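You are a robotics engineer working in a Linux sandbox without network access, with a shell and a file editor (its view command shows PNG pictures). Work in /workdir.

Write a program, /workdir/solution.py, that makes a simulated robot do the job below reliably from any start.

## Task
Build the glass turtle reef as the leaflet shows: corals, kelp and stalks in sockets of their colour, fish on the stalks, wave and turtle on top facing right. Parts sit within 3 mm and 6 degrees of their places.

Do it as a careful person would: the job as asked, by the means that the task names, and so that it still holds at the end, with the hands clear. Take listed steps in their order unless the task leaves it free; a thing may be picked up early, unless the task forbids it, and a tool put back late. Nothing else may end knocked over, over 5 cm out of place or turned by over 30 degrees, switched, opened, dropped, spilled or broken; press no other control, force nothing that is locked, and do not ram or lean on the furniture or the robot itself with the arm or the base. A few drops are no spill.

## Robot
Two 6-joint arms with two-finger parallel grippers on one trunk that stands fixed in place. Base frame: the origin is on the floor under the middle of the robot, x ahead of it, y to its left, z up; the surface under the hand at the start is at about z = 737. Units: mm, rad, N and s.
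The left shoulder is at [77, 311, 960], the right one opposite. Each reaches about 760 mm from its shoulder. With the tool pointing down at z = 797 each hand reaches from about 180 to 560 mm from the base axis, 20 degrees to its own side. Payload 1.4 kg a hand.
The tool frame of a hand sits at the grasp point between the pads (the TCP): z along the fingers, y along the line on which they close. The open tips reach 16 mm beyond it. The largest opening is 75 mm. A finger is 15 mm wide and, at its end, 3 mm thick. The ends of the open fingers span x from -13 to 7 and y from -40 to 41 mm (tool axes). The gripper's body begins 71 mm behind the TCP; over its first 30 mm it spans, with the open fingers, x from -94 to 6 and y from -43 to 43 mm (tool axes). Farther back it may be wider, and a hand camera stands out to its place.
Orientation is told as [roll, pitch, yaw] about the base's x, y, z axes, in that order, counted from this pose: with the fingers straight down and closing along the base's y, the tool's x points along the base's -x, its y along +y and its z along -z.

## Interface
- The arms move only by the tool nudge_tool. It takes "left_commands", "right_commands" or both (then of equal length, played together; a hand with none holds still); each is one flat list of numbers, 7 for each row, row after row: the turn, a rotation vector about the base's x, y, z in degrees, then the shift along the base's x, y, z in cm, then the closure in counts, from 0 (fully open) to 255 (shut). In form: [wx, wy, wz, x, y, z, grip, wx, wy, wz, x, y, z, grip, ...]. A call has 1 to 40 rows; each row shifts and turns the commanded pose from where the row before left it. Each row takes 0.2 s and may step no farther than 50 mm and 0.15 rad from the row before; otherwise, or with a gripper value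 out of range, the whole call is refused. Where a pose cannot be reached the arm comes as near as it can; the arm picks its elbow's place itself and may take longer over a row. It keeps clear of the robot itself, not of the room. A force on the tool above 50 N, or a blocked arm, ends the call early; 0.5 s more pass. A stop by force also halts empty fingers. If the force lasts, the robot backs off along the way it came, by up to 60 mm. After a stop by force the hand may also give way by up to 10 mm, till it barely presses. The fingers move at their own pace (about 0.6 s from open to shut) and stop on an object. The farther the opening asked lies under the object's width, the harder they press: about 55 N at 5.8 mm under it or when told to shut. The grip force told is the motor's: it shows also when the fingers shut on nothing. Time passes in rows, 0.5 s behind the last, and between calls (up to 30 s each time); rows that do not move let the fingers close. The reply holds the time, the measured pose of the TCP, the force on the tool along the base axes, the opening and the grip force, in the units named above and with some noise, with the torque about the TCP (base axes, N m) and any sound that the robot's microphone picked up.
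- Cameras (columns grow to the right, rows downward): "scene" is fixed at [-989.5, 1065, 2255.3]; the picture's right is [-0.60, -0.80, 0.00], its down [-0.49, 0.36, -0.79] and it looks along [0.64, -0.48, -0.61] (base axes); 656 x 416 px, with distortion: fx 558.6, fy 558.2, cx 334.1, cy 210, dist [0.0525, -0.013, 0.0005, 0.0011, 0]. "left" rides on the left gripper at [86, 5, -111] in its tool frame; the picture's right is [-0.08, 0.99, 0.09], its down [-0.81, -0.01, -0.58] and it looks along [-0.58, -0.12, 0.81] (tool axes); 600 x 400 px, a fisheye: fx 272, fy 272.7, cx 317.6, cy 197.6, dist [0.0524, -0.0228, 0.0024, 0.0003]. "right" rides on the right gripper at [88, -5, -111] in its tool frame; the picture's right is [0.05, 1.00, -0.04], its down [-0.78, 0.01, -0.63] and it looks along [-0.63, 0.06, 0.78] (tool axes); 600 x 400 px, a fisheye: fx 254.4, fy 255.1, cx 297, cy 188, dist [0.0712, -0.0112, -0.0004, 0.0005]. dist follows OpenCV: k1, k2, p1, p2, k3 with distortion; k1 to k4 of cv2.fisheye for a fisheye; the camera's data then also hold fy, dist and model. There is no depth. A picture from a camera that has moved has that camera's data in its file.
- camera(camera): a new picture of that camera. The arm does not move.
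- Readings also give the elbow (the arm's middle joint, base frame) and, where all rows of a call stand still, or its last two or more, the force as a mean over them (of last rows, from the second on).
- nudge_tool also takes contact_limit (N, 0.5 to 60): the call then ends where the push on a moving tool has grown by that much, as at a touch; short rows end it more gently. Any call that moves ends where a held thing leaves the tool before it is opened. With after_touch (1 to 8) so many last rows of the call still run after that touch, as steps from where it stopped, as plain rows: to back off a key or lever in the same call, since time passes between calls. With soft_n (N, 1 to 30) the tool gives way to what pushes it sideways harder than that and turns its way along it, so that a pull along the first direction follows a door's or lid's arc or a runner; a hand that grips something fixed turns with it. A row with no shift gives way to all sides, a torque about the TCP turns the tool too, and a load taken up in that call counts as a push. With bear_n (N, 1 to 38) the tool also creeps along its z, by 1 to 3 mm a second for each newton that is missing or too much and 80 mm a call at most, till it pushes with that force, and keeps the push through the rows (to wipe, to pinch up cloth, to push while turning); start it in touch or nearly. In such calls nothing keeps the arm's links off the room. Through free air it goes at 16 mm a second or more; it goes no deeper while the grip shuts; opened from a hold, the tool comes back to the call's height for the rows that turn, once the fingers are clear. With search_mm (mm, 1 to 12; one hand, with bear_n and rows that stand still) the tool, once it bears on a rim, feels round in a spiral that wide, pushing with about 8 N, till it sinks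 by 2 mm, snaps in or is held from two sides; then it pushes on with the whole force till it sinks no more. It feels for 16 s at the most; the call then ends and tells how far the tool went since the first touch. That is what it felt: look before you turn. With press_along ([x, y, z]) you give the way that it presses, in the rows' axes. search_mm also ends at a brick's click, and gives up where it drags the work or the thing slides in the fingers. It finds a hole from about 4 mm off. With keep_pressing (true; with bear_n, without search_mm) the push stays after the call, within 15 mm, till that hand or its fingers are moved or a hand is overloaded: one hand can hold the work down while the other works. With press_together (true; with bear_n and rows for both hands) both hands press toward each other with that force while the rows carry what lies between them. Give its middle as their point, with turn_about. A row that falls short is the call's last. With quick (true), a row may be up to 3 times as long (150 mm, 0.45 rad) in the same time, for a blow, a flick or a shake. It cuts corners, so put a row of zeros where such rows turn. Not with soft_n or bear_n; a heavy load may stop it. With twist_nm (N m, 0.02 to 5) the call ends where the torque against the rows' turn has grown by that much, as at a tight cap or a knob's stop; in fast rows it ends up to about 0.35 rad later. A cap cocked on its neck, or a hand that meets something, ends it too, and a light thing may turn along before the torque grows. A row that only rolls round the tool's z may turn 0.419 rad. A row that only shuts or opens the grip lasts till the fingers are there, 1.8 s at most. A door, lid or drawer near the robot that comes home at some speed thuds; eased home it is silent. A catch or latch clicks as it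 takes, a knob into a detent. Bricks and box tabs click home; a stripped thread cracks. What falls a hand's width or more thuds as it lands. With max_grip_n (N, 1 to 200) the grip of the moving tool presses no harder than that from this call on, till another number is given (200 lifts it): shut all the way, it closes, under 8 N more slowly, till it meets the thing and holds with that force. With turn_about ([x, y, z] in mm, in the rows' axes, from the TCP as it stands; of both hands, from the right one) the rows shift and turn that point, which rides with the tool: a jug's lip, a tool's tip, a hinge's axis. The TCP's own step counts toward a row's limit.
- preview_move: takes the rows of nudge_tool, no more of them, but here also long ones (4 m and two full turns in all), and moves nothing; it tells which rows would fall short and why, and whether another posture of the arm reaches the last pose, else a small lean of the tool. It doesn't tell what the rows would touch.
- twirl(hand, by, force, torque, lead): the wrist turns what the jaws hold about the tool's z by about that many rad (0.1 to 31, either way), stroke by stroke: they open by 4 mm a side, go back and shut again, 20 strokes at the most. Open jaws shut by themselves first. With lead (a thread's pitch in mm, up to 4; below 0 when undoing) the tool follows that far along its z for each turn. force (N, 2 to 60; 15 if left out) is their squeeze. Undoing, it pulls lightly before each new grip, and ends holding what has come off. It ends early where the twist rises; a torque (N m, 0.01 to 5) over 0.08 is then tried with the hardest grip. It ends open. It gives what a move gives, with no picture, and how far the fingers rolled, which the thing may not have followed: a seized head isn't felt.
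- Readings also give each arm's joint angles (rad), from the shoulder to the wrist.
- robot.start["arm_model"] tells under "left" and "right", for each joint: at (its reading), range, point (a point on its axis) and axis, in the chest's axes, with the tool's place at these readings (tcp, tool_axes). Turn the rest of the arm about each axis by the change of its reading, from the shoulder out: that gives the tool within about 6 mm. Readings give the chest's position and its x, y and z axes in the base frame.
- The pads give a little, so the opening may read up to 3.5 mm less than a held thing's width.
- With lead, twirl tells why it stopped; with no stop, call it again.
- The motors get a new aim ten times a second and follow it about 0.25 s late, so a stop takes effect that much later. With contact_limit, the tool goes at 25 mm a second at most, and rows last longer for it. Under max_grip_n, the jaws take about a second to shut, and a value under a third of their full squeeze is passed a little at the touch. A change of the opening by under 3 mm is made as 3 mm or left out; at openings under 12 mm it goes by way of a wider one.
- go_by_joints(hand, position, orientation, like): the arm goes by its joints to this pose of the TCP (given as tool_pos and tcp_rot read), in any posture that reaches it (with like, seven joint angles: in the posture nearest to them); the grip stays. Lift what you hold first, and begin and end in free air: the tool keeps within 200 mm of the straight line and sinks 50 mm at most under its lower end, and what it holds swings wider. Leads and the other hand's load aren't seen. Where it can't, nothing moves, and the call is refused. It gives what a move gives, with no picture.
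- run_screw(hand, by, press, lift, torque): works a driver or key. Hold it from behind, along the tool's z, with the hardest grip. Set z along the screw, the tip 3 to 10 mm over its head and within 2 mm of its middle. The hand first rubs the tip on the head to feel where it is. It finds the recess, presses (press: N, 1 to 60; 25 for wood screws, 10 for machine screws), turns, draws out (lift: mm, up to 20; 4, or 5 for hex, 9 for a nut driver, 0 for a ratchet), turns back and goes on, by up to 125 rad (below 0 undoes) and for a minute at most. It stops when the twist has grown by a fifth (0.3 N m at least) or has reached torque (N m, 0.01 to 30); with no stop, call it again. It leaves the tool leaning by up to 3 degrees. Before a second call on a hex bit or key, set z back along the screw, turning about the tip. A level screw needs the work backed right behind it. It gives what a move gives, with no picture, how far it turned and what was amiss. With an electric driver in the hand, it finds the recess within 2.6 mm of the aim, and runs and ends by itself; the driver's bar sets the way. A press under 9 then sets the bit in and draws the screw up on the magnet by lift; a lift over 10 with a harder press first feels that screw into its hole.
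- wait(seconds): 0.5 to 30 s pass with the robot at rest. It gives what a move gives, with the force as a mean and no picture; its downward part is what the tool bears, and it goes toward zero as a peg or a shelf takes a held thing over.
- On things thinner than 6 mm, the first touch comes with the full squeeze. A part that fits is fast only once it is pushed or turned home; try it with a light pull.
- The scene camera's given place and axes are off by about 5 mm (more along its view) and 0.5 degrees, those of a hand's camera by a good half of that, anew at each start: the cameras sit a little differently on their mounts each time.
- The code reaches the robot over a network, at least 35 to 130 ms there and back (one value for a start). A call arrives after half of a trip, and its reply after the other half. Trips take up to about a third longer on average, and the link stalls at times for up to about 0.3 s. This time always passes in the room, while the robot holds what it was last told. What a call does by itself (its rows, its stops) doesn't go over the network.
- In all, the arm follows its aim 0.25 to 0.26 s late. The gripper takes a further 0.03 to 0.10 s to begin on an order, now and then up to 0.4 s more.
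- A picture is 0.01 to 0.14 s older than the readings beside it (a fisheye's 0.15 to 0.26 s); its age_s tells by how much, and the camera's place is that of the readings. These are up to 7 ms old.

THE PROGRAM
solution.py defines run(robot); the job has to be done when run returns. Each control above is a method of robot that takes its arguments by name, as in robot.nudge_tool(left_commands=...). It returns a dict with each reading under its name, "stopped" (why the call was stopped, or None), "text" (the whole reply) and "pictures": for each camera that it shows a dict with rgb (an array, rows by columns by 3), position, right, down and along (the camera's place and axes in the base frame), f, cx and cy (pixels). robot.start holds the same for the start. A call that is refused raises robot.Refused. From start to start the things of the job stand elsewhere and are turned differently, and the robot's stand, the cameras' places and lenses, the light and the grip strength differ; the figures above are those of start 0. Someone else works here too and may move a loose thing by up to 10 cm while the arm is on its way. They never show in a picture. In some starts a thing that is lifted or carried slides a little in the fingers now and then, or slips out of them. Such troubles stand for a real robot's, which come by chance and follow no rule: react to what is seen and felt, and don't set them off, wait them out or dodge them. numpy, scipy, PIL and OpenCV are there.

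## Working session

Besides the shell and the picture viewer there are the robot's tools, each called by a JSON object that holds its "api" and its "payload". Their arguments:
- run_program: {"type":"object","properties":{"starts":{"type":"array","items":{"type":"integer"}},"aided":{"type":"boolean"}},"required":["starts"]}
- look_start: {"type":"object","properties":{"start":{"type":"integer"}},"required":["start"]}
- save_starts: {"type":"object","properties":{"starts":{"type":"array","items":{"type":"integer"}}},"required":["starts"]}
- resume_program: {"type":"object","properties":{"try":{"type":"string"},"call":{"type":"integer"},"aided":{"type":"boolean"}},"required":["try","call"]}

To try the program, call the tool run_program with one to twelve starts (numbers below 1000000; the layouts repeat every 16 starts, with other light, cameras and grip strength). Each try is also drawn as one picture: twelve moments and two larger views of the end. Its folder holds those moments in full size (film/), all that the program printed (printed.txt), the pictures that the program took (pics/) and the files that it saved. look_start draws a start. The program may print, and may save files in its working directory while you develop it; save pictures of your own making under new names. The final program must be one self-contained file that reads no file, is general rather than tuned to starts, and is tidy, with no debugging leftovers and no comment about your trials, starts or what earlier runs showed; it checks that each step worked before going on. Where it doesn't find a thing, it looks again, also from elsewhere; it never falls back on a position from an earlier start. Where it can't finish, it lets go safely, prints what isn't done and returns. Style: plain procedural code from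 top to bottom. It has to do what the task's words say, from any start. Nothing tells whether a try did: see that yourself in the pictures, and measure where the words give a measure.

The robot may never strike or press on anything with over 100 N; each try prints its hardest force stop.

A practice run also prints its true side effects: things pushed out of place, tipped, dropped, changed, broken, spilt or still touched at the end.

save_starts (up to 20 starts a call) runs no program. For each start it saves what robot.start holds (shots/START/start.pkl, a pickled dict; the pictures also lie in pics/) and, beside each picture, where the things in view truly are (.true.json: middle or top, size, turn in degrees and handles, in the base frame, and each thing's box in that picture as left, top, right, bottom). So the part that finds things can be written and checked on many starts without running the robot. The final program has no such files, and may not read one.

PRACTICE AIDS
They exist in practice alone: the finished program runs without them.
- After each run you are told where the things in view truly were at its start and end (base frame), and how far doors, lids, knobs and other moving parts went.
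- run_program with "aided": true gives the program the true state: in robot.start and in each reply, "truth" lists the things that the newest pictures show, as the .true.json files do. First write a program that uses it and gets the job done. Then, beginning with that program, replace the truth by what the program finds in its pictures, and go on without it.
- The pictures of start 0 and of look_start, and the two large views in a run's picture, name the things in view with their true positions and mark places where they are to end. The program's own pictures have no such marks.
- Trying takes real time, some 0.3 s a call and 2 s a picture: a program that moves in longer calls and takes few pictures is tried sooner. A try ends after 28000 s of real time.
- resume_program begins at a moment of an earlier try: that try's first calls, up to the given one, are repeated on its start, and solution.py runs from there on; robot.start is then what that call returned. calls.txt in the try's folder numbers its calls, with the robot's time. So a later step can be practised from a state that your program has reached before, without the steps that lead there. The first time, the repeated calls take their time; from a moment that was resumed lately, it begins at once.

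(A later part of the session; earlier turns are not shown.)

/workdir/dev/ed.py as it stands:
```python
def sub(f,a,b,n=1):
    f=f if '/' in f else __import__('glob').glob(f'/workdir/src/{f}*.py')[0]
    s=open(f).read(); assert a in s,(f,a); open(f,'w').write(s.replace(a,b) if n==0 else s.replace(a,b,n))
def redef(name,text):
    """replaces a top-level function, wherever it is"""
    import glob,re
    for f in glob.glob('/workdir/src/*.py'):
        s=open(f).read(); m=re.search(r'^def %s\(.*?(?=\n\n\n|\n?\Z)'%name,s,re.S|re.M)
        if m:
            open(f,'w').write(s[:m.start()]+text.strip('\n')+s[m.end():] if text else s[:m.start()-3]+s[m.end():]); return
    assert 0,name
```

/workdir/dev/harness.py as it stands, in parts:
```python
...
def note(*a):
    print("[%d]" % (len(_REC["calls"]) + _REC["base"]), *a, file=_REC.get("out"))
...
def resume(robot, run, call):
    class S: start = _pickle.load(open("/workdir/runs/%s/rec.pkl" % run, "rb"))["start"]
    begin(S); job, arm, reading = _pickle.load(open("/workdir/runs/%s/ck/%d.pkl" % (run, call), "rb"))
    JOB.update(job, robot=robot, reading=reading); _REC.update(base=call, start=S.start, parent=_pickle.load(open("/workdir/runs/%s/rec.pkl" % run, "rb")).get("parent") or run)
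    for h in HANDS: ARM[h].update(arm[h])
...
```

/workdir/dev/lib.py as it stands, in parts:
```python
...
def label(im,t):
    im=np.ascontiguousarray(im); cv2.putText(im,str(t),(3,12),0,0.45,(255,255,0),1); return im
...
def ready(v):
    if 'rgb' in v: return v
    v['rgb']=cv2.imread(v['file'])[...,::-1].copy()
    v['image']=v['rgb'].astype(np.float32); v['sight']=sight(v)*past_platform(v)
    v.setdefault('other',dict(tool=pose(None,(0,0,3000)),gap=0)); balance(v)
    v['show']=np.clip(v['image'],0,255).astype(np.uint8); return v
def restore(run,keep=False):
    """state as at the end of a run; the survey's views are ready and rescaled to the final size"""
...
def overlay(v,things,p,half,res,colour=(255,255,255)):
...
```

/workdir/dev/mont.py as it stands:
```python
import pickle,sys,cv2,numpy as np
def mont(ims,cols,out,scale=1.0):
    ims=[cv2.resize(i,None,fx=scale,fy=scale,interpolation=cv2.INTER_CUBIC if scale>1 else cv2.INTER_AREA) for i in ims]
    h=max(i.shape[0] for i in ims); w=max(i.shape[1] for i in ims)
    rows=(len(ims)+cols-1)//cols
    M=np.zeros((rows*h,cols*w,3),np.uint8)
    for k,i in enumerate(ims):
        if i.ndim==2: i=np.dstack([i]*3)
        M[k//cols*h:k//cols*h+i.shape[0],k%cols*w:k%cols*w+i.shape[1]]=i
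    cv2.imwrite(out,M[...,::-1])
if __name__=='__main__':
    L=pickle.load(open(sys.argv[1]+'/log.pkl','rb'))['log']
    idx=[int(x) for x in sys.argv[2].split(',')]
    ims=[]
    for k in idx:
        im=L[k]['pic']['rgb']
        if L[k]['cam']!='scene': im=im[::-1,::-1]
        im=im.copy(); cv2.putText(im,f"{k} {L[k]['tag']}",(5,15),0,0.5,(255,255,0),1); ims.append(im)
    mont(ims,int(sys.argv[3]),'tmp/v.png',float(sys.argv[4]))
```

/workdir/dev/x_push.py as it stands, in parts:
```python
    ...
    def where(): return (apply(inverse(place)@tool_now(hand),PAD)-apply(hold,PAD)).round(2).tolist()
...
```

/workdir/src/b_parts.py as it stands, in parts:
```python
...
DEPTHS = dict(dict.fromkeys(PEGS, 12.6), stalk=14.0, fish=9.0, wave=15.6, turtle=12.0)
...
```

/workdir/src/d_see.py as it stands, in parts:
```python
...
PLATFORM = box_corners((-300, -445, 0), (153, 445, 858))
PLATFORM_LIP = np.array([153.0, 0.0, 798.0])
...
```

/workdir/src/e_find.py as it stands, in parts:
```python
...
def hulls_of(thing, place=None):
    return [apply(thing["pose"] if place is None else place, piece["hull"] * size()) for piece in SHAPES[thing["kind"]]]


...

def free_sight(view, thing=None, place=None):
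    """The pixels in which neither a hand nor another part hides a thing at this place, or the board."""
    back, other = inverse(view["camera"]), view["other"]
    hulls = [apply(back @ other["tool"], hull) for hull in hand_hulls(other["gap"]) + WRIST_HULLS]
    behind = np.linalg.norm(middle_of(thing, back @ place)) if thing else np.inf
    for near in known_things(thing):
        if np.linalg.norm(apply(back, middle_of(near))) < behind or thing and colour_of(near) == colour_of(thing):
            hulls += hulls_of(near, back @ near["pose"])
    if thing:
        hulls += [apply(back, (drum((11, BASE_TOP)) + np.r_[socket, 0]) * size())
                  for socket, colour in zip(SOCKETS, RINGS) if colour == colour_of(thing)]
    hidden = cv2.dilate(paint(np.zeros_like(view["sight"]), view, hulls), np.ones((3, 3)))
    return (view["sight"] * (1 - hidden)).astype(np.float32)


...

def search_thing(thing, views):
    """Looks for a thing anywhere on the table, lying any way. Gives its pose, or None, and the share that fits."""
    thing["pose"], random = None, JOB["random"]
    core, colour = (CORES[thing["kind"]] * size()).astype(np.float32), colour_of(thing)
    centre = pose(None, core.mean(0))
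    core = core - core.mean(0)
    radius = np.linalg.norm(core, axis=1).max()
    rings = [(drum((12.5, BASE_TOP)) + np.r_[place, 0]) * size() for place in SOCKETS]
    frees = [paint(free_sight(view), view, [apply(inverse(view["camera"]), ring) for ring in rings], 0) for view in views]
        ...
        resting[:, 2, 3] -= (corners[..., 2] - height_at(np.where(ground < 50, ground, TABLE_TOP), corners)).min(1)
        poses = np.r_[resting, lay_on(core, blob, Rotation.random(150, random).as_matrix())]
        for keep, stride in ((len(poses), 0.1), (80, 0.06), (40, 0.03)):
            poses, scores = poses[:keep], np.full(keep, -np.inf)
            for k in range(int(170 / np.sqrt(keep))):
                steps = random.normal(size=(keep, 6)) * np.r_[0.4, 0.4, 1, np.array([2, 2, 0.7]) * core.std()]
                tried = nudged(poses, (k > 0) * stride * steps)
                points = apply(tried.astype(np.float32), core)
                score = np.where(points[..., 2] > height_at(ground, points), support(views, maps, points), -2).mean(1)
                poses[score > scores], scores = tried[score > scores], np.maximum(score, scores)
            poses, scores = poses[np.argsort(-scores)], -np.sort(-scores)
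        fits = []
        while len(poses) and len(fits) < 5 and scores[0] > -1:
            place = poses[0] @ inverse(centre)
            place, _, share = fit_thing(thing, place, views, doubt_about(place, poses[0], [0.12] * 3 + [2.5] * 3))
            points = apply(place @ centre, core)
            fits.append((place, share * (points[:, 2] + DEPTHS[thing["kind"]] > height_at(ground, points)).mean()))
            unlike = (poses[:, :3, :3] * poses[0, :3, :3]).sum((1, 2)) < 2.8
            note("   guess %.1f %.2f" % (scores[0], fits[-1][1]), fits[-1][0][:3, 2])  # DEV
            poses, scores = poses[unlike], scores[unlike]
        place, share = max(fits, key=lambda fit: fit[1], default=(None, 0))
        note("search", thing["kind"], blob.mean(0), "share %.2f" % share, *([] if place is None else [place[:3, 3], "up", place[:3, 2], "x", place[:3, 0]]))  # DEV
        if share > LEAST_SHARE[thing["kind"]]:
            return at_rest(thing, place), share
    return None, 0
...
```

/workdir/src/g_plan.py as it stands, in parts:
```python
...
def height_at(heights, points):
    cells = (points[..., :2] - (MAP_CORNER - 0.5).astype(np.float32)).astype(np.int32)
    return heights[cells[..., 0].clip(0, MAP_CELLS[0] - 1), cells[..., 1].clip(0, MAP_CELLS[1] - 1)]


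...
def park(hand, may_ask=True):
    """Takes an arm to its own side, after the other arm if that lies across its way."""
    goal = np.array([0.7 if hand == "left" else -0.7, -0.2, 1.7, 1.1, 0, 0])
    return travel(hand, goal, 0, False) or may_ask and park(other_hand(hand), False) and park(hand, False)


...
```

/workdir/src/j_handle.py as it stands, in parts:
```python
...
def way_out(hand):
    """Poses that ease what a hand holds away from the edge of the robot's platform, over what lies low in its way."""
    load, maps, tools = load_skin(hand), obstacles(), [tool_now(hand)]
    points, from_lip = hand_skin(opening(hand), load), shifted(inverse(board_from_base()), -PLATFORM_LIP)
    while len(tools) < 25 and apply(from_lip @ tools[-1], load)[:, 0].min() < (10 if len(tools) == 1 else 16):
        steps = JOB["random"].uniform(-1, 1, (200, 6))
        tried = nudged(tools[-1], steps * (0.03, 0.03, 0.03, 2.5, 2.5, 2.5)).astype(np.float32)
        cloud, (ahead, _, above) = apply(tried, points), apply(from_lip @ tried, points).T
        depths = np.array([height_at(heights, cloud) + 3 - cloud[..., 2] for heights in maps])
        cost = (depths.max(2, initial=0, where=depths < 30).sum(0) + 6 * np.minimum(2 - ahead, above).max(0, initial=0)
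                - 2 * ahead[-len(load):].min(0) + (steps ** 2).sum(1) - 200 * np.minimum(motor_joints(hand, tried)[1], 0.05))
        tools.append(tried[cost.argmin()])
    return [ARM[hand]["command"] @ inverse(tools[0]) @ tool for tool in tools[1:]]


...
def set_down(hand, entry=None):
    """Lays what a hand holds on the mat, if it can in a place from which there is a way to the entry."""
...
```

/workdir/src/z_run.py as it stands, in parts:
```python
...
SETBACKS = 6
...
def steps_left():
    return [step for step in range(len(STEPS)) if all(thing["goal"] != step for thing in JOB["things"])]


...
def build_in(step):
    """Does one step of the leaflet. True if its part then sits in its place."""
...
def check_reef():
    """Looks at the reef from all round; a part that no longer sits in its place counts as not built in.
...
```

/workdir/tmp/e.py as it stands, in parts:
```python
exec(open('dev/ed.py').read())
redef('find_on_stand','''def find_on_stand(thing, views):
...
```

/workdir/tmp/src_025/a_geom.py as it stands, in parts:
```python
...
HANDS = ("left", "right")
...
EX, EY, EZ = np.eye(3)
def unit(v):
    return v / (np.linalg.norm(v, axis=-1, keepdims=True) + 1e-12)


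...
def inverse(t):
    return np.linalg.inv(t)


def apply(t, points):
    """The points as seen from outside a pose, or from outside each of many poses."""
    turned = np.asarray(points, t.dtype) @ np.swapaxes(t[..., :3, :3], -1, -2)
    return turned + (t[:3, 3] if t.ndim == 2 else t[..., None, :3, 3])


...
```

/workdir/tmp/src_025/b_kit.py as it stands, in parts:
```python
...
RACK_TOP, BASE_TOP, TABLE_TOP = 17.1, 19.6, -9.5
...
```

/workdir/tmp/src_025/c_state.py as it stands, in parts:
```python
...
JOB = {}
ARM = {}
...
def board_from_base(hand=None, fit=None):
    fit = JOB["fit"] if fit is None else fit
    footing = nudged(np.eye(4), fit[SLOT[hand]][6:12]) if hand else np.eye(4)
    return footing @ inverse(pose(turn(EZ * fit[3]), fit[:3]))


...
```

```bash
cd /workdir && python3 - <<'E'
exec(open('dev/ed.py').read())
redef('past_platform','''
def past_platform(view, edge=PLATFORM[-1]):
    """The pixels that look past an edge of the robot's own platform."""
    camera = inverse(board_from_base()) @ view["camera"]
    normal = np.cross(edge - camera[:3, 3], EY) @ camera[:3, :3]
    return (ARM[view["hand"]]["rays"] @ unit(normal) > 0.03) | (camera[2, 3] < edge[2])
''')
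sub('e_' if 'def free_sight' in open('src/e_find.py').read() else 'd_','''    return (view["sight"] * (1 - hidden)).astype(np.float32)''','''    if not thing or np.vstack(hulls_of(thing, inverse(board_from_base()) @ place))[:, 0].min() < PLATFORM_LIP[0] - 12:
        hidden |= ~past_platform(view, PLATFORM_LIP)
    return (view["sight"] * (1 - hidden)).astype(np.float32)''')
E
cat > dev/t_under.py <<'E'
exec(open('dev/lib.py').read())
if os.environ.get('P'): exec(os.environ['P'])
run='027_start173'; R=restore('runs/'+run,True); V=R['views']
w=[t for t in JOB['things'] if t['kind']=='wave'][0]; ims=[]
for a,b in ((1652,1664),(1665,1694),(1695,1703),(1707,1722),(1723,1750),(1808,1819)):
    S=[ready(v) for v in V if a<=v['call']<=b and v['located']]
    p,s=search_thing(w,S)
    print(a,len(S),'%.2f'%s,*([] if p is None else [p[:3,3].round(),p[:3,2],p[:3,0]]),flush=True)
    if len(S)<6: ims+=[label(overlay(v,[dict(w,pose=p)],np.array([-225,55,20.]),80,1.6),v['call']) for v in S]
mont(ims,5,'tmp/m.png')
E
dev/fn evidence support fit_thing; OMP_NUM_THREADS=1 python3 dev/t_under.py
```

```text
def evidence(view, colour, free, blur):
    """A map that is 1 where a colour shows, -1 where it does not, and 0 where that is hidden, dark or blurred."""
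    image = cv2.GaussianBlur(view["image"], (0, 0), 0.7)
    seen = likeness(image, colour)
    unseen = (1 - cv2.dilate(seen, np.ones((3, 3)))) * ramp(image.max(2) - 45, 20)
    return cv2.GaussianBlur((seen - unseen) * free, (0, 0), blur)

def support(views, maps, points):
    """What the pictures together say for these points having the colour; a no counts more, a far picture less."""
    total = 0
    for view, seen in zip(views, maps):
        local = apply(inverse(view["camera"]).astype(np.float32), points)
        value = sample(seen, project(view, local)) / np.maximum((local ** 2).sum(-1) / 330 ** 2, 1)
        total = total + np.where(value < 0, 1.5 * value, value)
    return total

def fit_thing(thing, guess, views, doubt):
    """Lays a thing's outline on the pictures. Gives the pose, its covariance and the share of the rim that fits."""
    place, swell = guess, 0.0
    hold = np.linalg.inv(block_diag(doubt, 0.3 ** 2))
    frees = [free_sight(view, thing, guess) for view in views]
    for reach in (22, 10):
        place = slide_rim(thing, place, views, frees, guess, doubt, reach)
    for reach in (4, 3, 2):
        rims = [find_rim(view, thing, place, free, reach) for view, free in zip(views, frees)]
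        for _ in range(4):
            firmness, pull, fitting = hold.copy(), hold @ np.r_[difference(place, guess), swell], 0
            for view, (rows, _) in zip(views, rims):
                points = apply(place, rows[:, :3])
                miss, slope = edge_misses(view, view["camera"], points, rows[:, 6:], rows[:, 3:5])
                slopes, miss = np.c_[np.cross(points - place[:3, 3], slope), slope, np.ones(len(miss))], miss + swell
                weight = rows[:, 5] / (1 + (miss / (0.6 * reach)) ** 2) ** 2 / (0.5 * reach) ** 2
                firmness += slopes.T @ (slopes * weight[:, None])
                pull += slopes.T @ (weight * miss)
                fitting += rows[abs(miss) < 1.3, 5].sum()
            step = -np.linalg.solve(firmness, pull)
            place, swell = nudged(place, step), swell + step[6]
    return place, np.linalg.inv(firmness)[:6, :6], fitting / (sum(expected for _, expected in rims) + 3)

1652 4 0.00
1665 8 0.00
1695 3 0.00
1707 4 0.00
1723 8 0.42 [-269.   68.  108.] [ 0.58 -0.13 -0.81] [-0.81 -0.21 -0.55]
1808 4 0.00
```

View /workdir/tmp/m.png

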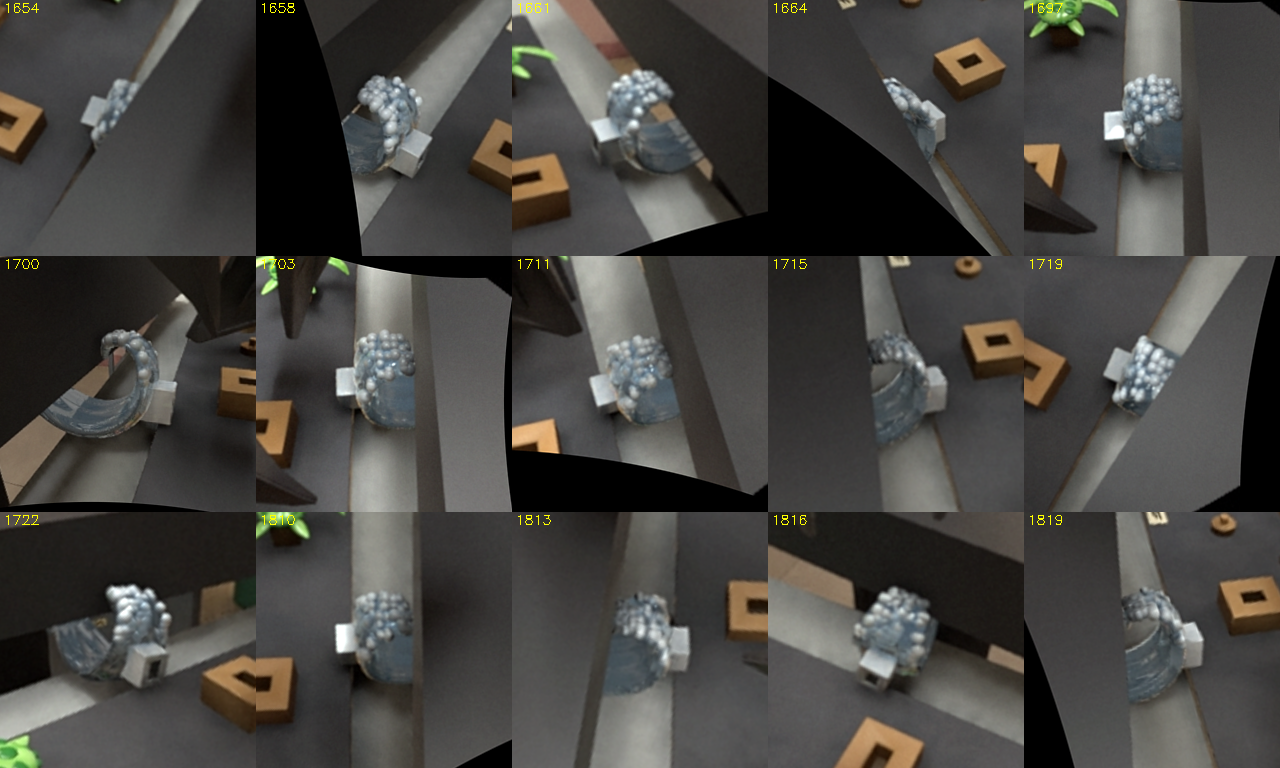

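```bash
cd /workdir && python3 - <<'E'
exec(open('dev/ed.py').read())
sub('e_','def search_thing(','''def in_the_open(ground, points):
    """Which points are above the ground, or in the gap under the robot's platform."""
    ahead, _, above = np.moveaxis(apply(inverse(board_from_base()), points) - PLATFORM_LIP, -1, 0)
    return points[..., 2] > np.where((ahead < 4) & (above < 2), TABLE_TOP, height_at(ground, points))


def search_thing(''')
sub('e_','np.where(points[..., 2] > height_at(ground, points), support','np.where(in_the_open(ground, points), support')
sub('e_','share * (points[:, 2] + DEPTHS[thing["kind"]] > height_at(ground, points)).mean()','share * in_the_open(ground, points + EZ * DEPTHS[thing["kind"]]).mean()')
E
sed -i 's/^if os.environ.get(.P.): exec(os.environ\[.P.\])/&/' dev/t_under.py
P='note=lambda *a:print("  ",*[np.round(x,2) if isinstance(x,np.ndarray) else x for x in a])' OMP_NUM_THREADS=1 python3 dev/t_under.py; grep -n "LEAST_SHARE =" src/*.py
```

```text
   hues {'red': (10, 0.7), 'orange': (22, 0.69), 'yellow': (44, 0.75), 'green': (100, 0.52), 'teal': (158, 0.35), 'purple': (294, 0.42), 'pink': (-8, 0.45)}
      guess 0.6 0.31 [0.18 0.98 0.06]
      guess 0.5 0.24 [-0.03  0.98 -0.21]
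      guess 0.4 0.28 [-0.16 -0.43 -0.89]
      guess 0.4 0.29 [-0.14  0.99  0.08]
      guess 0.4 0.39 [ 0.83  0.56 -0.06]
   search wave [-220.7    48.65   28.08] share 0.39 [-293.96    2.37   29.34] up [ 0.83  0.56 -0.06] x [-0.56  0.83  0.  ]
1652 4 0.39 [-294.    2.   29.] [ 0.83  0.56 -0.06] [-0.56  0.83  0.  ]
      guess 0.4 0.35 [-0.45 -0.36 -0.81]
      guess 0.3 0.54 [0.84 0.54 0.07]
      guess 0.3 0.34 [-0.54 -0.65 -0.54]
      guess 0.3 0.50 [0.87 0.48 0.14]
      guess 0.3 0.49 [-0.13 -0.9  -0.42]
   search wave [-218.8   50.1   25.3] share 0.54 [-291.47   11.86   19.78] up [0.84 0.54 0.07] x [ 0.09 -0.28  0.96]
1665 8 0.54 [-291.   12.   20.] [0.84 0.54 0.07] [ 0.09 -0.28  0.96]
      guess 0.4 0.30 [ 0.33 -0.94 -0.03]
      guess 0.4 0.35 [ 0.36 -0.8  -0.48]
      guess 0.3 0.32 [ 0.65  0.75 -0.12]
      guess 0.3 0.17 [ 0.19 -0.78 -0.59]
      guess 0.3 0.28 [ 0.09  0.99 -0.06]
   search wave [-218.9    69.85   45.1 ] share 0.35 [-252.57  108.1    57.48] up [ 0.36 -0.8  -0.48] x [-0.93 -0.3  -0.2 ]
1695 3 0.00
      guess 0.2 0.36 [ 0.53 -0.82 -0.22]
      guess 0.2 0.56 [ 0.95 -0.25  0.19]
      guess 0.2 0.31 [0.12 0.99 0.12]
      guess 0.2 0.39 [ 0.3  -0.95  0.03]
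      guess 0.2 0.79 [ 1.    0.05 -0.07]
   search wave [-217.65   54.2    28.3 ] share 0.79 [-310.32   46.43   17.01] up [ 1.    0.05 -0.07] x [0.06 0.17 0.98]
1707 4 0.79 [-310.   46.   17.] [ 1.    0.05 -0.07] [0.06 0.17 0.98]
      guess 0.2 0.29 [-0.43 -0.66 -0.62]
      guess 0.2 0.40 [-0.46 -0.88 -0.12]
      guess 0.2 0.55 [ 0.98  0.2  -0.05]
      guess 0.2 0.60 [0.91 0.38 0.18]
      guess 0.2 0.36 [ 0.47 -0.86 -0.19]
   search wave [-212.85   54.75   31.  ] share 0.60 [-304.42   17.09    7.22] up [0.91 0.38 0.18] x [ 0.23 -0.8   0.55]
1723 8 0.60 [-304.   17.    7.] [0.91 0.38 0.18] [ 0.23 -0.8   0.55]
      guess 0.4 0.24 [-0.2  -0.87 -0.46]
      guess 0.3 0.19 [-0.91  0.42 -0.04]
      guess 0.3 0.45 [ 0.14 -0.36 -0.92]
      guess 0.3 0.29 [0.65 0.76 0.01]
      guess 0.2 0.48 [ 0.99 -0.08 -0.07]
   search wave [-219.5    48.5    20.12] share 0.48 [-309.42   64.66   19.32] up [ 0.99 -0.08 -0.07] x [-0.06 -0.96  0.27]
1808 4 0.48 [-309.   65.   19.] [ 0.99 -0.08 -0.07] [-0.06 -0.96  0.27]
src/e_find.py:6:LEAST_SHARE = dict(dict.fromkeys(SHAPES, 0.3), wave=0.38)
```

View /workdir/tmp/m.png

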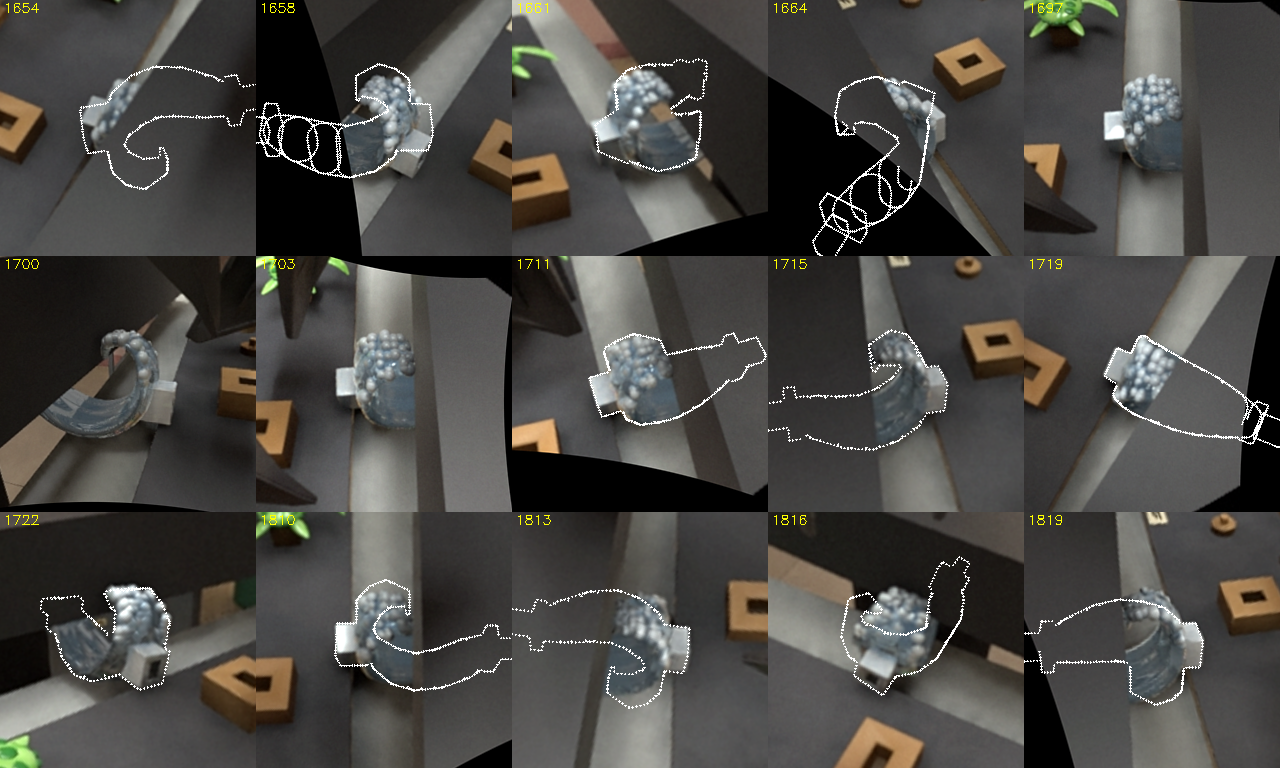

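```bash
cd /workdir && python3 - <<'E'
exec(open('dev/ed.py').read())
sub('e_','while len(poses) and len(fits) < 5 and scores[0] > -1:','while len(poses) and len(fits) < (5 if any(fit[1] > 0.65 for fit in fits) else 10) and scores[0] > -1:')
sub('j_','len(tools) < 25','len(tools) < 45')
E
ls dev; cat dev/build.py; cat dev/harness.py 2>/dev/null; cat dev/x_wave.py dev/x_lim.py; ls runs/027_start173/ck | sort -n | tail -8
```

```text
ba0.py
base0.py
base1.py
boards.json
build.py
cal1.py
ed.py
ev
evr
fing.py
fing2.py
fit0.py
fn
h_set.py
harness.py
kin0.py
kinfit.py
lib.py
model.json
mont.py
ortho.py
sf_fish.py
sf_turtle.py
sf_wave.py
shapefit.py
show.py
st
surveys
t1.py
t2.py
t3.py
t4.py
t_body.py
t_cls.py
t_cls2.py
t_col.py
t_ev.py
t_exp.py
t_find.py
t_fish.py
t_fric.py
t_held.py
t_hue.py
t_hue2.py
t_ik.py
t_l4.py
t_out.py
t_pitch.py
t_plan.py
t_push.py
t_srch.py
t_under.py
t_up.py
t_view.py
t_wave.py
t_wfit.py
takes
w_feat.py
w_set.py
w_shape.py
x_dith.py
x_feel.py
x_fish.py
x_fold.py
x_lim.py
x_push.py
x_scan.py
x_some.py
x_survey.py
x_wave.py
import sys,glob,os
os.chdir('/workdir')
def source(final=False,extra=()):
    s=''.join(open(f).read() for f in sorted(glob.glob('src/*.py')))
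    if final: return ''.join(l for l in s.splitlines(True) if not l.rstrip().endswith('# DEV'))
    return s+''.join('\n\n'+open(f).read() for f in extra)+open('dev/harness.py').read()
if __name__=='__main__':
    final=sys.argv[1:2]==['final']
    s=source(final,[] if final else sys.argv[1:]); compile(s,'solution.py','exec'); open('solution.py','w').write(s); print(len(s.splitlines()),'lines')


# ---- development harness (never in the final file)
import pickle as _pickle, time as _time, traceback as _tb, os as _os
np.set_printoptions(precision=2, suppress=True, linewidth=250, legacy="1.25")
_REC = dict(calls=[], views=[], t0=_time.time(), base=0)
def note(*a):
    print("[%d]" % (len(_REC["calls"]) + _REC["base"]), *a, file=_REC.get("out"))
def keep_view(v):
    _REC["views"].append(dict({k: x for k, x in v.items() if not (isinstance(x, np.ndarray) and x.size > 1000) and k != "masks"}, n=len(_REC["calls"]), call=len(_REC["calls"]) + _REC["base"], seat=camera_seat(v["hand"]), board=board_from_base(), things=[dict(t) for t in JOB["things"]]))
def checkpoint():
    if "out" not in _REC: return
    _os.makedirs("ck", exist_ok=True)
    _pickle.dump(({k: v for k, v in JOB.items() if k not in ("robot", "reading")}, {h: {k: v for k, v in a.items() if k not in ("lens", "rays")} for h, a in ARM.items()}, {k: v for k, v in JOB["reading"].items() if k != "pictures"}), open("ck/%d.pkl" % (len(_REC["calls"]) + _REC["base"]), "wb"))
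def resume(robot, run, call):
    class S: start = _pickle.load(open("/workdir/runs/%s/rec.pkl" % run, "rb"))["start"]
    begin(S); job, arm, reading = _pickle.load(open("/workdir/runs/%s/ck/%d.pkl" % (run, call), "rb"))
    JOB.update(job, robot=robot, reading=reading); _REC.update(base=call, start=S.start, parent=_pickle.load(open("/workdir/runs/%s/rec.pkl" % run, "rb")).get("parent") or run)
    for h in HANDS: ARM[h].update(arm[h])
def extra_text(r):
    skip = ("left_", "right_", "chest", "time_s", "stopped", "text", "truth", "pictures", "left joints allow", "right joints allow", "stops so far")
    return {k: v for k, v in r.items() if not k.startswith(skip)} or ""
class _Rec:
    def __init__(s, robot): s.r = robot; s.start = robot.start; s.Refused = robot.Refused
    def __getattr__(s, name):
        def call(**kw):
            if _time.time() - _REC["t0"] > globals().get("_LIMIT", 1e9): raise TimeoutError()
            t = _time.time()
            try: r = getattr(s.r, name)(**kw)
            except s.Refused as e:
                _REC["calls"].append((name, kw, str(e))); note("REFUSED", e); raise
            c = dict(r, real=_time.time() - t); c["pictures"] = {k: {a: b for a, b in p.items() if a != "rgb"} for k, p in r["pictures"].items()}
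            _REC["calls"].append((name, kw, c))
            return r
        return call
_run = run
def run(robot):
    _REC["out"] = open("notes.txt", "w", buffering=1)
    try: _run(_Rec(robot))
    except TimeoutError: note("CUT by my own time limit")
    except Exception:
        note(_tb.format_exc()); raise
    finally:
        note("real %.0f s cpu %.0f s" % (_time.time() - _REC["t0"], _time.process_time()))
        _pickle.dump(dict(start=_REC.get("start", robot.start), parent=_REC.get("parent"), calls=_REC["calls"], views=_REC["views"], fit=JOB.get("fit"), things=JOB.get("things")), open("rec.pkl", "wb"))
_LIMIT=1300
def run(robot):
    begin(robot)
    views = look_round(find_board())
    learn_colours(views)
    find_things(views)
    JOB["things"] += [dict(kind=STEPS[k][0], pose=sunk(dict(kind=STEPS[k][0]), entry_of(k)), hand=None, spot=None, goal=k, vague=False, misses=0) for k in range(18)]
    build_in(18) and build_in(19)
    for hand in HANDS:
        park(hand)
_LIMIT=6000
1510.pkl
1542.pkl
1552.pkl
1589.pkl
1618.pkl
1628.pkl
1649.pkl
1694.pkl
```

```bash
cd /workdir && cat > dev/res <<'E'
#!/bin/bash
# dev/res RUN CALL ['python line run after the state is loaded']
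cat > /workdir/tmp/x_res.py <<F
_LIMIT=${LIM:-1500}
def run(robot):
    resume(robot, "$1", $2)
    $3
    for _ in range(SETBACKS):
        while steps_left() and build_in(steps_left()[0]):
            pass
        if not steps_left() and check_reef():
            break
    for hand in HANDS:
        set_down(hand)
        park(hand)
    note("END", steps_left())
F
cd /workdir && python3 dev/build.py tmp/x_res.py
E
chmod +x dev/res; dev/res 027_start173 1628
```

```text
2239 lines
```

{"api": "resume_program", "payload": {"try": "027_start173", "call": 1628}}

```text
start 173: the program ran to its end; ended at 2461 s after 0 calls; force stops 0; side effects: none; picture: runs/030_start173/film.png
truly, at the start (base frame, mm): brain coral middle [365.0, -241.0, 786.0], turned 16.0 degrees; anemone middle [461.0, 211.0, 788.0], turned -102.0 degrees; tube sponge middle [326.0, 199.0, 790.0], turned -4.0 degrees; fish stalk middle [432.0, -235.0, 796.0], turned 166.0 degrees; staghorn coral middle [452.0, 314.0, 791.0], turned 12.0 degrees; kelp frond middle [394.0, 205.0, 802.0], turned -112.0 degrees; tube sponge middle [317.0, 302.0, 790.0], turned -28.0 degrees; fish stalk middle [423.0, -132.0, 796.0], turned 137.0 degrees; staghorn coral middle [384.0, 308.0, 791.0], turned -119.0 degrees; kelp frond middle [491.0, -127.0, 802.0], turned 5.0 degrees; tube sponge middle [428.0, -184.0, 790.0], turned -70.0 degrees; fish stalk middle [332.0, -132.0, 794.0], turned 82.0 degrees; staghorn coral middle [500.0, -229.0, 791.0], turned 108.0 degrees; anemone middle [389.0, 256.0, 788.0], turned 138.0 degrees; brain coral middle [321.0, 251.0, 786.0], turned -156.0 degrees; little fish middle [246.0, 283.0, 782.0], turned -85.0 degrees
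truly, at the end (base frame, mm): brain coral middle [352.0, 14.0, 788.0], turned 91.0 degrees; anemone middle [354.0, 82.0, 790.0], turned 109.0 degrees; tube sponge middle [477.0, 10.0, 792.0], turned 28.0 degrees; fish stalk middle [413.0, -59.0, 799.0], turned 174.0 degrees; staghorn coral middle [470.0, 76.0, 793.0], turned -136.0 degrees; kelp frond middle [455.0, 107.0, 804.0], turned -172.0 degrees; tube sponge middle [429.0, 128.0, 792.0], turned -150.0 degrees; fish stalk middle [396.0, 132.0, 799.0], turned -163.0 degrees; staghorn coral middle [369.0, 112.0, 793.0], turned -74.0 degrees; kelp frond middle [467.0, -23.0, 804.0], turned 5.0 degrees; tube sponge middle [383.0, -45.0, 792.0], turned -130.0 degrees; fish stalk middle [477.0, 44.0, 799.0], turned 98.0 degrees; staghorn coral middle [446.0, -50.0, 793.0], turned -10.0 degrees; anemone middle [364.0, -18.0, 790.0], turned -11.0 degrees; brain coral middle [349.0, 48.0, 788.0], turned 113.0 degrees; little fish middle [478.0, 41.0, 835.0], turned 95.0 degrees
```

```bash
cd /workdir; dev/ev runs/030_start173 | cut -c1-170; grep -h WAYOUT runs/030_start173/notes.txt; dev/res 027_start173 1694 'lose([t for t in JOB["things"] if t["kind"]=="wave"][0])'
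```

```text
== runs/030_start173
[1628] PLAN 18 wave 15.4 [-211.87 117.63 -1.55] ['right', 31.93, None, '']
[1628] CUT by my own time limit
[1628] real 3891 s cpu 6 s
2239 lines
```

{"api": "resume_program", "payload": {"try": "027_start173", "call": 1694}}

```text
start 173: the program ran to its end; ended at 3747 s after 599 calls; force stops 0; side effects: none; picture: runs/031_start173/film.png
truly, at the start (base frame, mm): brain coral middle [365.0, -241.0, 786.0], turned 16.0 degrees; anemone middle [461.0, 211.0, 788.0], turned -102.0 degrees; tube sponge middle [326.0, 199.0, 790.0], turned -4.0 degrees; fish stalk middle [432.0, -235.0, 796.0], turned 166.0 degrees; staghorn coral middle [452.0, 314.0, 791.0], turned 12.0 degrees; kelp frond middle [394.0, 205.0, 802.0], turned -112.0 degrees; tube sponge middle [317.0, 302.0, 790.0], turned -28.0 degrees; fish stalk middle [423.0, -132.0, 796.0], turned 137.0 degrees; staghorn coral middle [384.0, 308.0, 791.0], turned -119.0 degrees; kelp frond middle [491.0, -127.0, 802.0], turned 5.0 degrees; tube sponge middle [428.0, -184.0, 790.0], turned -70.0 degrees; fish stalk middle [332.0, -132.0, 794.0], turned 82.0 degrees; staghorn coral middle [500.0, -229.0, 791.0], turned 108.0 degrees; anemone middle [389.0, 256.0, 788.0], turned 138.0 degrees; brain coral middle [321.0, 251.0, 786.0], turned -156.0 degrees; little fish middle [246.0, 283.0, 782.0], turned -85.0 degrees
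truly, at the end (base frame, mm): brain coral middle [353.0, 14.0, 788.0], turned 91.0 degrees; anemone middle [355.0, 82.0, 790.0], turned 109.0 degrees; tube sponge middle [477.0, 10.0, 792.0], turned 28.0 degrees; fish stalk middle [414.0, -59.0, 799.0], turned 174.0 degrees; staghorn coral middle [471.0, 76.0, 793.0], turned -136.0 degrees; kelp frond middle [456.0, 107.0, 804.0], turned -172.0 degrees; tube sponge middle [430.0, 128.0, 792.0], turned -150.0 degrees; fish stalk middle [397.0, 132.0, 799.0], turned -163.0 degrees; staghorn coral middle [370.0, 112.0, 793.0], turned -74.0 degrees; kelp frond middle [468.0, -23.0, 804.0], turned 5.0 degrees; tube sponge middle [384.0, -45.0, 792.0], turned -130.0 degrees; fish stalk middle [478.0, 42.0, 799.0], turned 98.0 degrees; staghorn coral middle [446.0, -50.0, 793.0], turned -10.0 degrees; anemone middle [364.0, -18.0, 790.0], turned -11.0 degrees; brain coral middle [350.0, 48.0, 788.0], turned 113.0 degrees; little fish middle [479.0, 35.0, 834.0], turned 94.0 degrees
```

```bash
cd /workdir; sed -i 's/    _REC\["out"\] = open("notes.txt", "w", buffering=1)/&; _REC["t0"] = _time.time()/' dev/harness.py; grep -v -E "^\[[0-9]+\] ( move|route|look|   guess)" runs/031_start173/notes.txt | cut -c1-170; dev/res 027_start173 1628
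```

```text
[1698] PREVIEW right hand would fall short: row 1, 2, 6, 7, 8, 9, 10, 11, 12, 13, 14, 15, 16, 17, 18, 19, 20, 21, 22, 23 (row 1: the arm can't take that pose from this po
[1699] PREVIEW right hand would fall short: row 1, 2, 3, 4, 5, 10, 11, 12, 13, 14, 15, 16, 17, 18, 19, 20, 21, 22, 23, 24, 25, 26 (row 1: the arm can't take that pose fro
[1700] PREVIEW right hand would fall short: row 1, 2, 3, 4, 5, 6, 7, 8, 9, 15, 16, 17, 18, 19, 20, 21, 22, 23, 24, 25, 26, 27, 28, 29, 30, 31, 32, 33, 34, 35, 36 (row 1: 
[1701] PREVIEW right hand would fall short: row 1, 2, 3, 4, 5, 6, 7, 8, 9, 10, 11, 12, 13, 14, 15, 16, 17, 18, 19, 20, 21, 22, 23, 24, 25 (row 1: the arm can't take that 
[1702] PREVIEW right hand would fall short: row 1, 2, 3, 4, 5, 6, 7, 8, 9, 10, 11, 12, 13, 14, 15, 16, 17, 18, 19, 20, 21, 22 (row 1: the arm can't take that pose from th
[1731] seat left [-3.72  2.67  6.09] kin [-1.97  2.76  7.52] bloom 0.41 246 0.40
[1746] seat right [ 0.43  1.65 -4.31] kin [ 1.97  1.63 -2.64] bloom 0.39 234 0.38
[1761] seat left [-3.72  2.62  6.17] kin [-1.98  2.72  7.49] bloom 0.38 233 0.40
[1777] seat right [ 0.49  1.59 -4.54] kin [ 1.96  1.63 -2.64] bloom 0.45 213 0.35
[1792] seat left [-3.45  2.62  5.45] kin [-2.    2.67  7.47] bloom 0.46 232 0.46
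[1806] seat right [ 0.57  1.55 -4.72] kin [ 1.96  1.58 -2.65] bloom 0.47 208 0.37
[1806] STEP 18 False
[1835] seat left [-3.44  2.67  5.25] kin [-2.02  2.67  7.44] bloom 0.59 242 0.43
[1850] seat right [ 0.58  1.56 -4.46] kin [ 1.97  1.54 -2.67] bloom 0.37 214 0.32
[1864] seat left [-3.26  2.65  5.1 ] kin [-2.04  2.71  7.43] bloom 0.49 217 0.46
[1878] seat right [ 0.3  1.6 -4.3] kin [ 1.97  1.55 -2.65] bloom 0.40 213 0.44
[1892] seat left [-3.42  2.56  5.6 ] kin [-2.04  2.69  7.44] bloom 0.24 198 0.54
[1906] seat right [ 0.54  1.6  -4.55] kin [ 1.97  1.58 -2.65] bloom 0.39 188 0.38
[1906] STEP 18 False
[1933] seat left [-3.64  2.59  5.82] kin [-2.05  2.61  7.44] bloom 0.41 235 0.42
[1947] seat right [ 0.18  1.62 -3.57] kin [ 1.99  1.59 -2.66] bloom 0.18 225 0.33
[1962] seat left [-3.53  2.59  5.75] kin [-2.07  2.64  7.45] bloom 0.46 253 0.39
[1976] seat right [ 0.37  1.62 -4.28] kin [ 1.98  1.61 -2.63] bloom 0.38 200 0.36
[1991] seat left [-3.63  2.63  5.88] kin [-2.07  2.64  7.45] bloom 0.42 221 0.44
[2005] seat right [ 0.3   1.6  -4.24] kin [ 1.98  1.6  -2.65] bloom 0.40 236 0.35
[2005] STEP 18 False
[2032] seat left [-3.4   2.64  4.88] kin [-2.09  2.68  7.44] bloom 0.64 217 0.41
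[2046] seat right [ 0.5   1.58 -4.57] kin [ 1.97  1.58 -2.65] bloom 0.37 211 0.40
[2060] seat left [-3.42  2.66  4.99] kin [-2.1   2.69  7.39] bloom 0.66 224 0.48
[2075] seat right [ 0.62  1.54 -4.94] kin [ 1.98  1.57 -2.66] bloom 0.52 211 0.37
[2091] seat left [-3.59  2.68  5.47] kin [-2.11  2.71  7.39] bloom 0.56 219 0.39
[2105] seat right [ 0.39  1.48 -4.17] kin [ 1.96  1.53 -2.68] bloom 0.36 212 0.30
[2105] STEP 18 False
[2132] seat left [-3.48  2.68  5.22] kin [-2.13  2.73  7.4 ] bloom 0.57 212 0.46
[2146] seat right [ 0.6   1.45 -4.52] kin [ 1.96  1.47 -2.66] bloom 0.34 226 0.32
[2160] seat left [-3.42  2.71  5.2 ] kin [-2.13  2.72  7.38] bloom 0.62 237 0.45
[2174] seat right [ 0.8   1.46 -4.96] kin [ 1.97  1.45 -2.68] bloom 0.32 214 0.44
[2188] seat left [-3.43  2.75  5.04] kin [-2.14  2.75  7.37] bloom 0.62 211 0.33
[2202] seat right [ 0.51  1.42 -4.56] kin [ 1.97  1.46 -2.69] bloom 0.41 243 0.39
[2202] STEP 18 False
[2219] seat left [-3.77  2.73  6.05] kin [-2.14  2.78  7.36] bloom 0.43 198 0.34
[2233] seat right [ 0.39  1.4  -4.39] kin [ 1.96  1.42 -2.68] bloom 0.40 244 0.46
[2247] seat left [-3.46  2.71  5.29] kin [-2.15  2.78  7.39] bloom 0.57 232 0.44
[2261] seat right [ 0.25  1.38 -4.31] kin [ 1.95  1.4  -2.69] bloom 0.47 244 0.41
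[2275] seat left [-3.42  2.62  5.76] kin [-2.15  2.75  7.35] bloom 0.35 207 0.52
[2289] seat right [ 0.2   1.43 -3.92] kin [ 1.95  1.38 -2.69] bloom 0.31 243 0.40
[2289] STEP 18 False
[2293] END [18, 19]
[2293] real 1068 s cpu 109 s
2239 lines
```

```bash
cd /workdir && head -22 runs/031_start173/notes.txt | cut -c1-260; ls runs/031_start173/pics | head -12
```

```text
[1695] route left 1 2.6 26 [5 5] [60.   36.23]
[1696]  move left 29 at [-219.3    77.43  160.96] lag [ 3.09 -2.47 -1.58] 1.0 F [-0.1, -0.3, 0.6] gap 35.1 0.1  
[1697] look left 111/191  [-0.08  0.   -0.06 -0.57 -0.19  0.07] 
[1698] PREVIEW right hand would fall short: row 1, 2, 6, 7, 8, 9, 10, 11, 12, 13, 14, 15, 16, 17, 18, 19, 20, 21, 22, 23 (row 1: the arm can't take that pose from this posture; short by 22.0 mm and 0.0 rad; no clear posture reaches the last pose from here)
[1699] PREVIEW right hand would fall short: row 1, 2, 3, 4, 5, 10, 11, 12, 13, 14, 15, 16, 17, 18, 19, 20, 21, 22, 23, 24, 25, 26 (row 1: the arm can't take that pose from this posture; short by 21.0 mm and 0.035 rad; no clear posture reaches the last pose fro
[1700] PREVIEW right hand would fall short: row 1, 2, 3, 4, 5, 6, 7, 8, 9, 15, 16, 17, 18, 19, 20, 21, 22, 23, 24, 25, 26, 27, 28, 29, 30, 31, 32, 33, 34, 35, 36 (row 1: the arm can't take that pose from this posture; short by 21.0 mm and 0.035 rad; no clear p
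[1701] PREVIEW right hand would fall short: row 1, 2, 3, 4, 5, 6, 7, 8, 9, 10, 11, 12, 13, 14, 15, 16, 17, 18, 19, 20, 21, 22, 23, 24, 25 (row 1: the arm can't take that pose from this posture; short by 21.0 mm and 0.035 rad; no clear posture reaches the last 
[1702] PREVIEW right hand would fall short: row 1, 2, 3, 4, 5, 6, 7, 8, 9, 10, 11, 12, 13, 14, 15, 16, 17, 18, 19, 20, 21, 22 (row 1: the arm can't take that pose from this posture; short by 23.0 mm and 0.035 rad; no clear posture reaches the last pose from he
[1702] route right 25 inf None [5 5] [36.16 35.19]
[1703] route right 0 0.5 5 [5 5] [36.16 39.21]
[1704]  move right 8 at [  40.73 -319.33  575.11] lag [-162.47  315.83 -404.83] 167.4 F [-1.8, 0.2, -2.5] gap 34.8 0.1  
[1705] route right 0 3.8 38 [5 5] [60. 60.]
[1706]  move right 40 at [-88.09  -2.06 161.11] lag [-0.18 -0.59 -0.68] 0.8 F [0.5, -0.9, 0.6] gap 34.8 0.1  
[1707]  move right 1 at [-88.09  -2.06 161.11] lag [-0.18 -0.59 -0.68] 0.8 F [-0.4, 0.8, 0.3] gap 34.8 0.0  
[1708] look right 158/212  [-0.05  0.02 -0.02 -0.27 -1.17  0.58] 
[1710] route left 1 3.0 30 [5 5] [60.   48.25]
[1711]  move left 33 at [-149.38   66.91  177.91] lag [ 2.2  -2.58 -3.18] 1.1 F [0.0, -0.6, 0.7] gap 35.1 0.0  
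[1712] look left 145/268  [-0.07  0.13  0.16 -0.32 -0.18 -0.29] 
[1714] route right 1 2.0 20 [5 5] [47.88 43.23]
[1715]  move right 23 at [-219.41  -11.85  166.95] lag [-0.73  0.    1.77] 0.6 F [0.8, 0.1, 1.2] gap 34.8 0.0  
[1716] look right 129/202  [-0.1  -0.    0.21 -1.04 -0.75  0.06] 
[1717] route right 0 2.7 27 [5 5] [43.24 60.  ]
1771_right.json
1771_right.png
1774_left.json
1774_left.png
1786_right.json
1786_right.png
1790_left.json
1790_left.png
1794_right.json
1794_right.png
1799_left.json
1799_left.png
```

View /workdir/runs/031_start173/film.png

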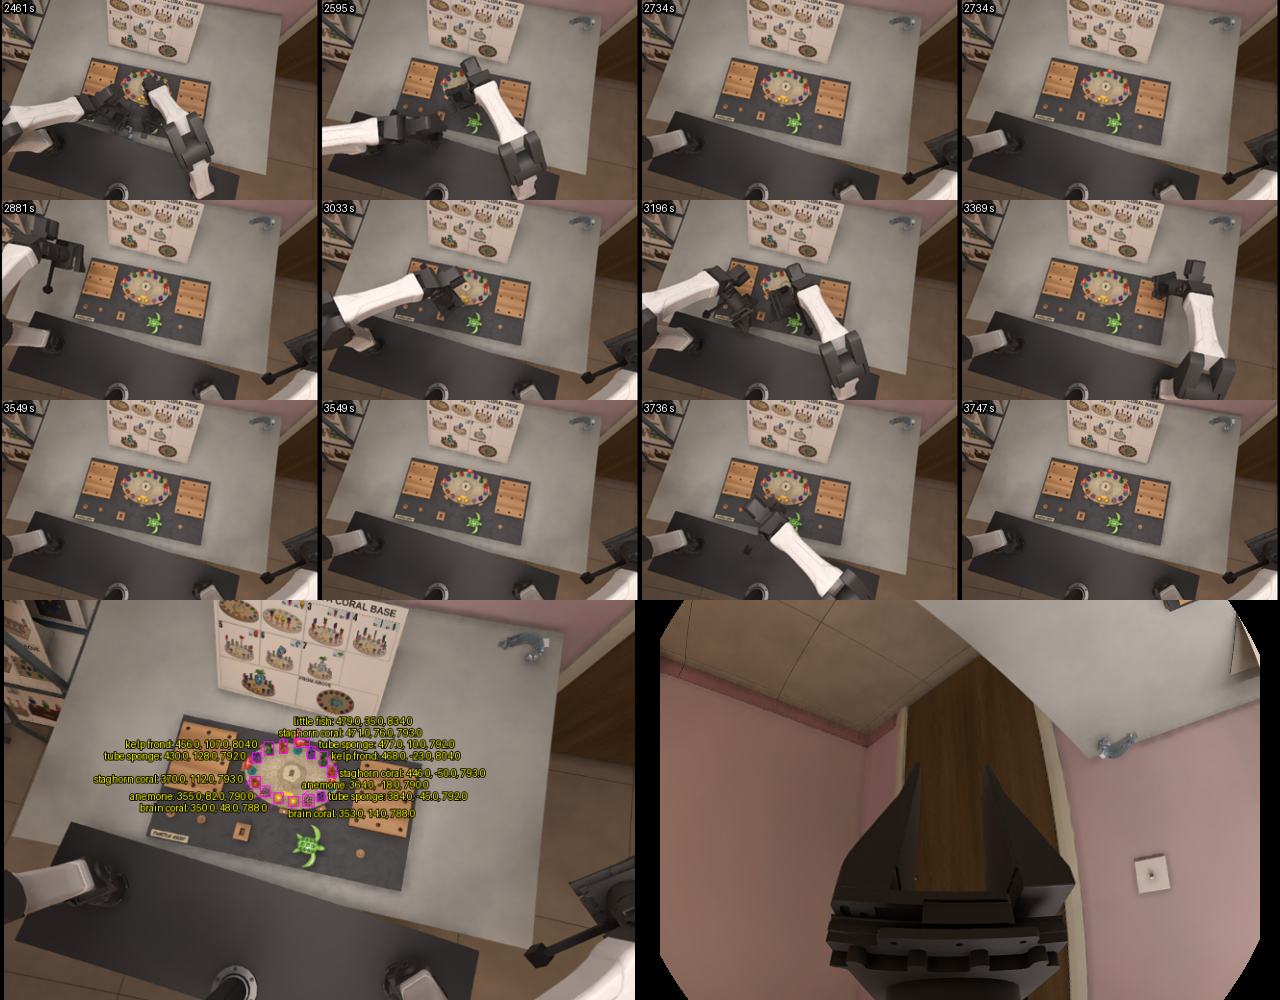

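{"api": "resume_program", "payload": {"try": "027_start173", "call": 1628}}

```text
start 173: the program ran to its end; ended at 2758 s after 150 calls; force stops 0; side effects: none; picture: runs/032_start173/film.png
truly, at the start (base frame, mm): brain coral middle [365.0, -241.0, 786.0], turned 16.0 degrees; anemone middle [461.0, 211.0, 788.0], turned -102.0 degrees; tube sponge middle [326.0, 199.0, 790.0], turned -4.0 degrees; fish stalk middle [432.0, -235.0, 796.0], turned 166.0 degrees; staghorn coral middle [452.0, 314.0, 791.0], turned 12.0 degrees; kelp frond middle [394.0, 205.0, 802.0], turned -112.0 degrees; tube sponge middle [317.0, 302.0, 790.0], turned -28.0 degrees; fish stalk middle [423.0, -132.0, 796.0], turned 137.0 degrees; staghorn coral middle [384.0, 308.0, 791.0], turned -119.0 degrees; kelp frond middle [491.0, -127.0, 802.0], turned 5.0 degrees; tube sponge middle [428.0, -184.0, 790.0], turned -70.0 degrees; fish stalk middle [332.0, -132.0, 794.0], turned 82.0 degrees; staghorn coral middle [500.0, -229.0, 791.0], turned 108.0 degrees; anemone middle [389.0, 256.0, 788.0], turned 138.0 degrees; brain coral middle [321.0, 251.0, 786.0], turned -156.0 degrees; little fish middle [246.0, 283.0, 782.0], turned -85.0 degrees
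truly, at the end (base frame, mm): brain coral middle [352.0, 14.0, 788.0], turned 91.0 degrees; anemone middle [354.0, 82.0, 790.0], turned 109.0 degrees; tube sponge middle [477.0, 10.0, 792.0], turned 27.0 degrees; fish stalk middle [413.0, -59.0, 799.0], turned 174.0 degrees; staghorn coral middle [470.0, 76.0, 793.0], turned -137.0 degrees; kelp frond middle [455.0, 107.0, 804.0], turned -172.0 degrees; tube sponge middle [429.0, 128.0, 792.0], turned -150.0 degrees; staghorn coral middle [370.0, 112.0, 793.0], turned -74.0 degrees; kelp frond middle [467.0, -23.0, 804.0], turned 5.0 degrees; tube sponge middle [383.0, -45.0, 792.0], turned -130.0 degrees; fish stalk middle [477.0, 44.0, 799.0], turned 98.0 degrees; staghorn coral middle [446.0, -50.0, 793.0], turned -10.0 degrees; anemone middle [364.0, -18.0, 790.0], turned -11.0 degrees; brain coral middle [349.0, 49.0, 788.0], turned 113.0 degrees; little fish middle [478.0, 41.0, 835.0], turned 94.0 degrees; little fish middle [400.0, 132.0, 835.0], turned -175.0 degrees
```

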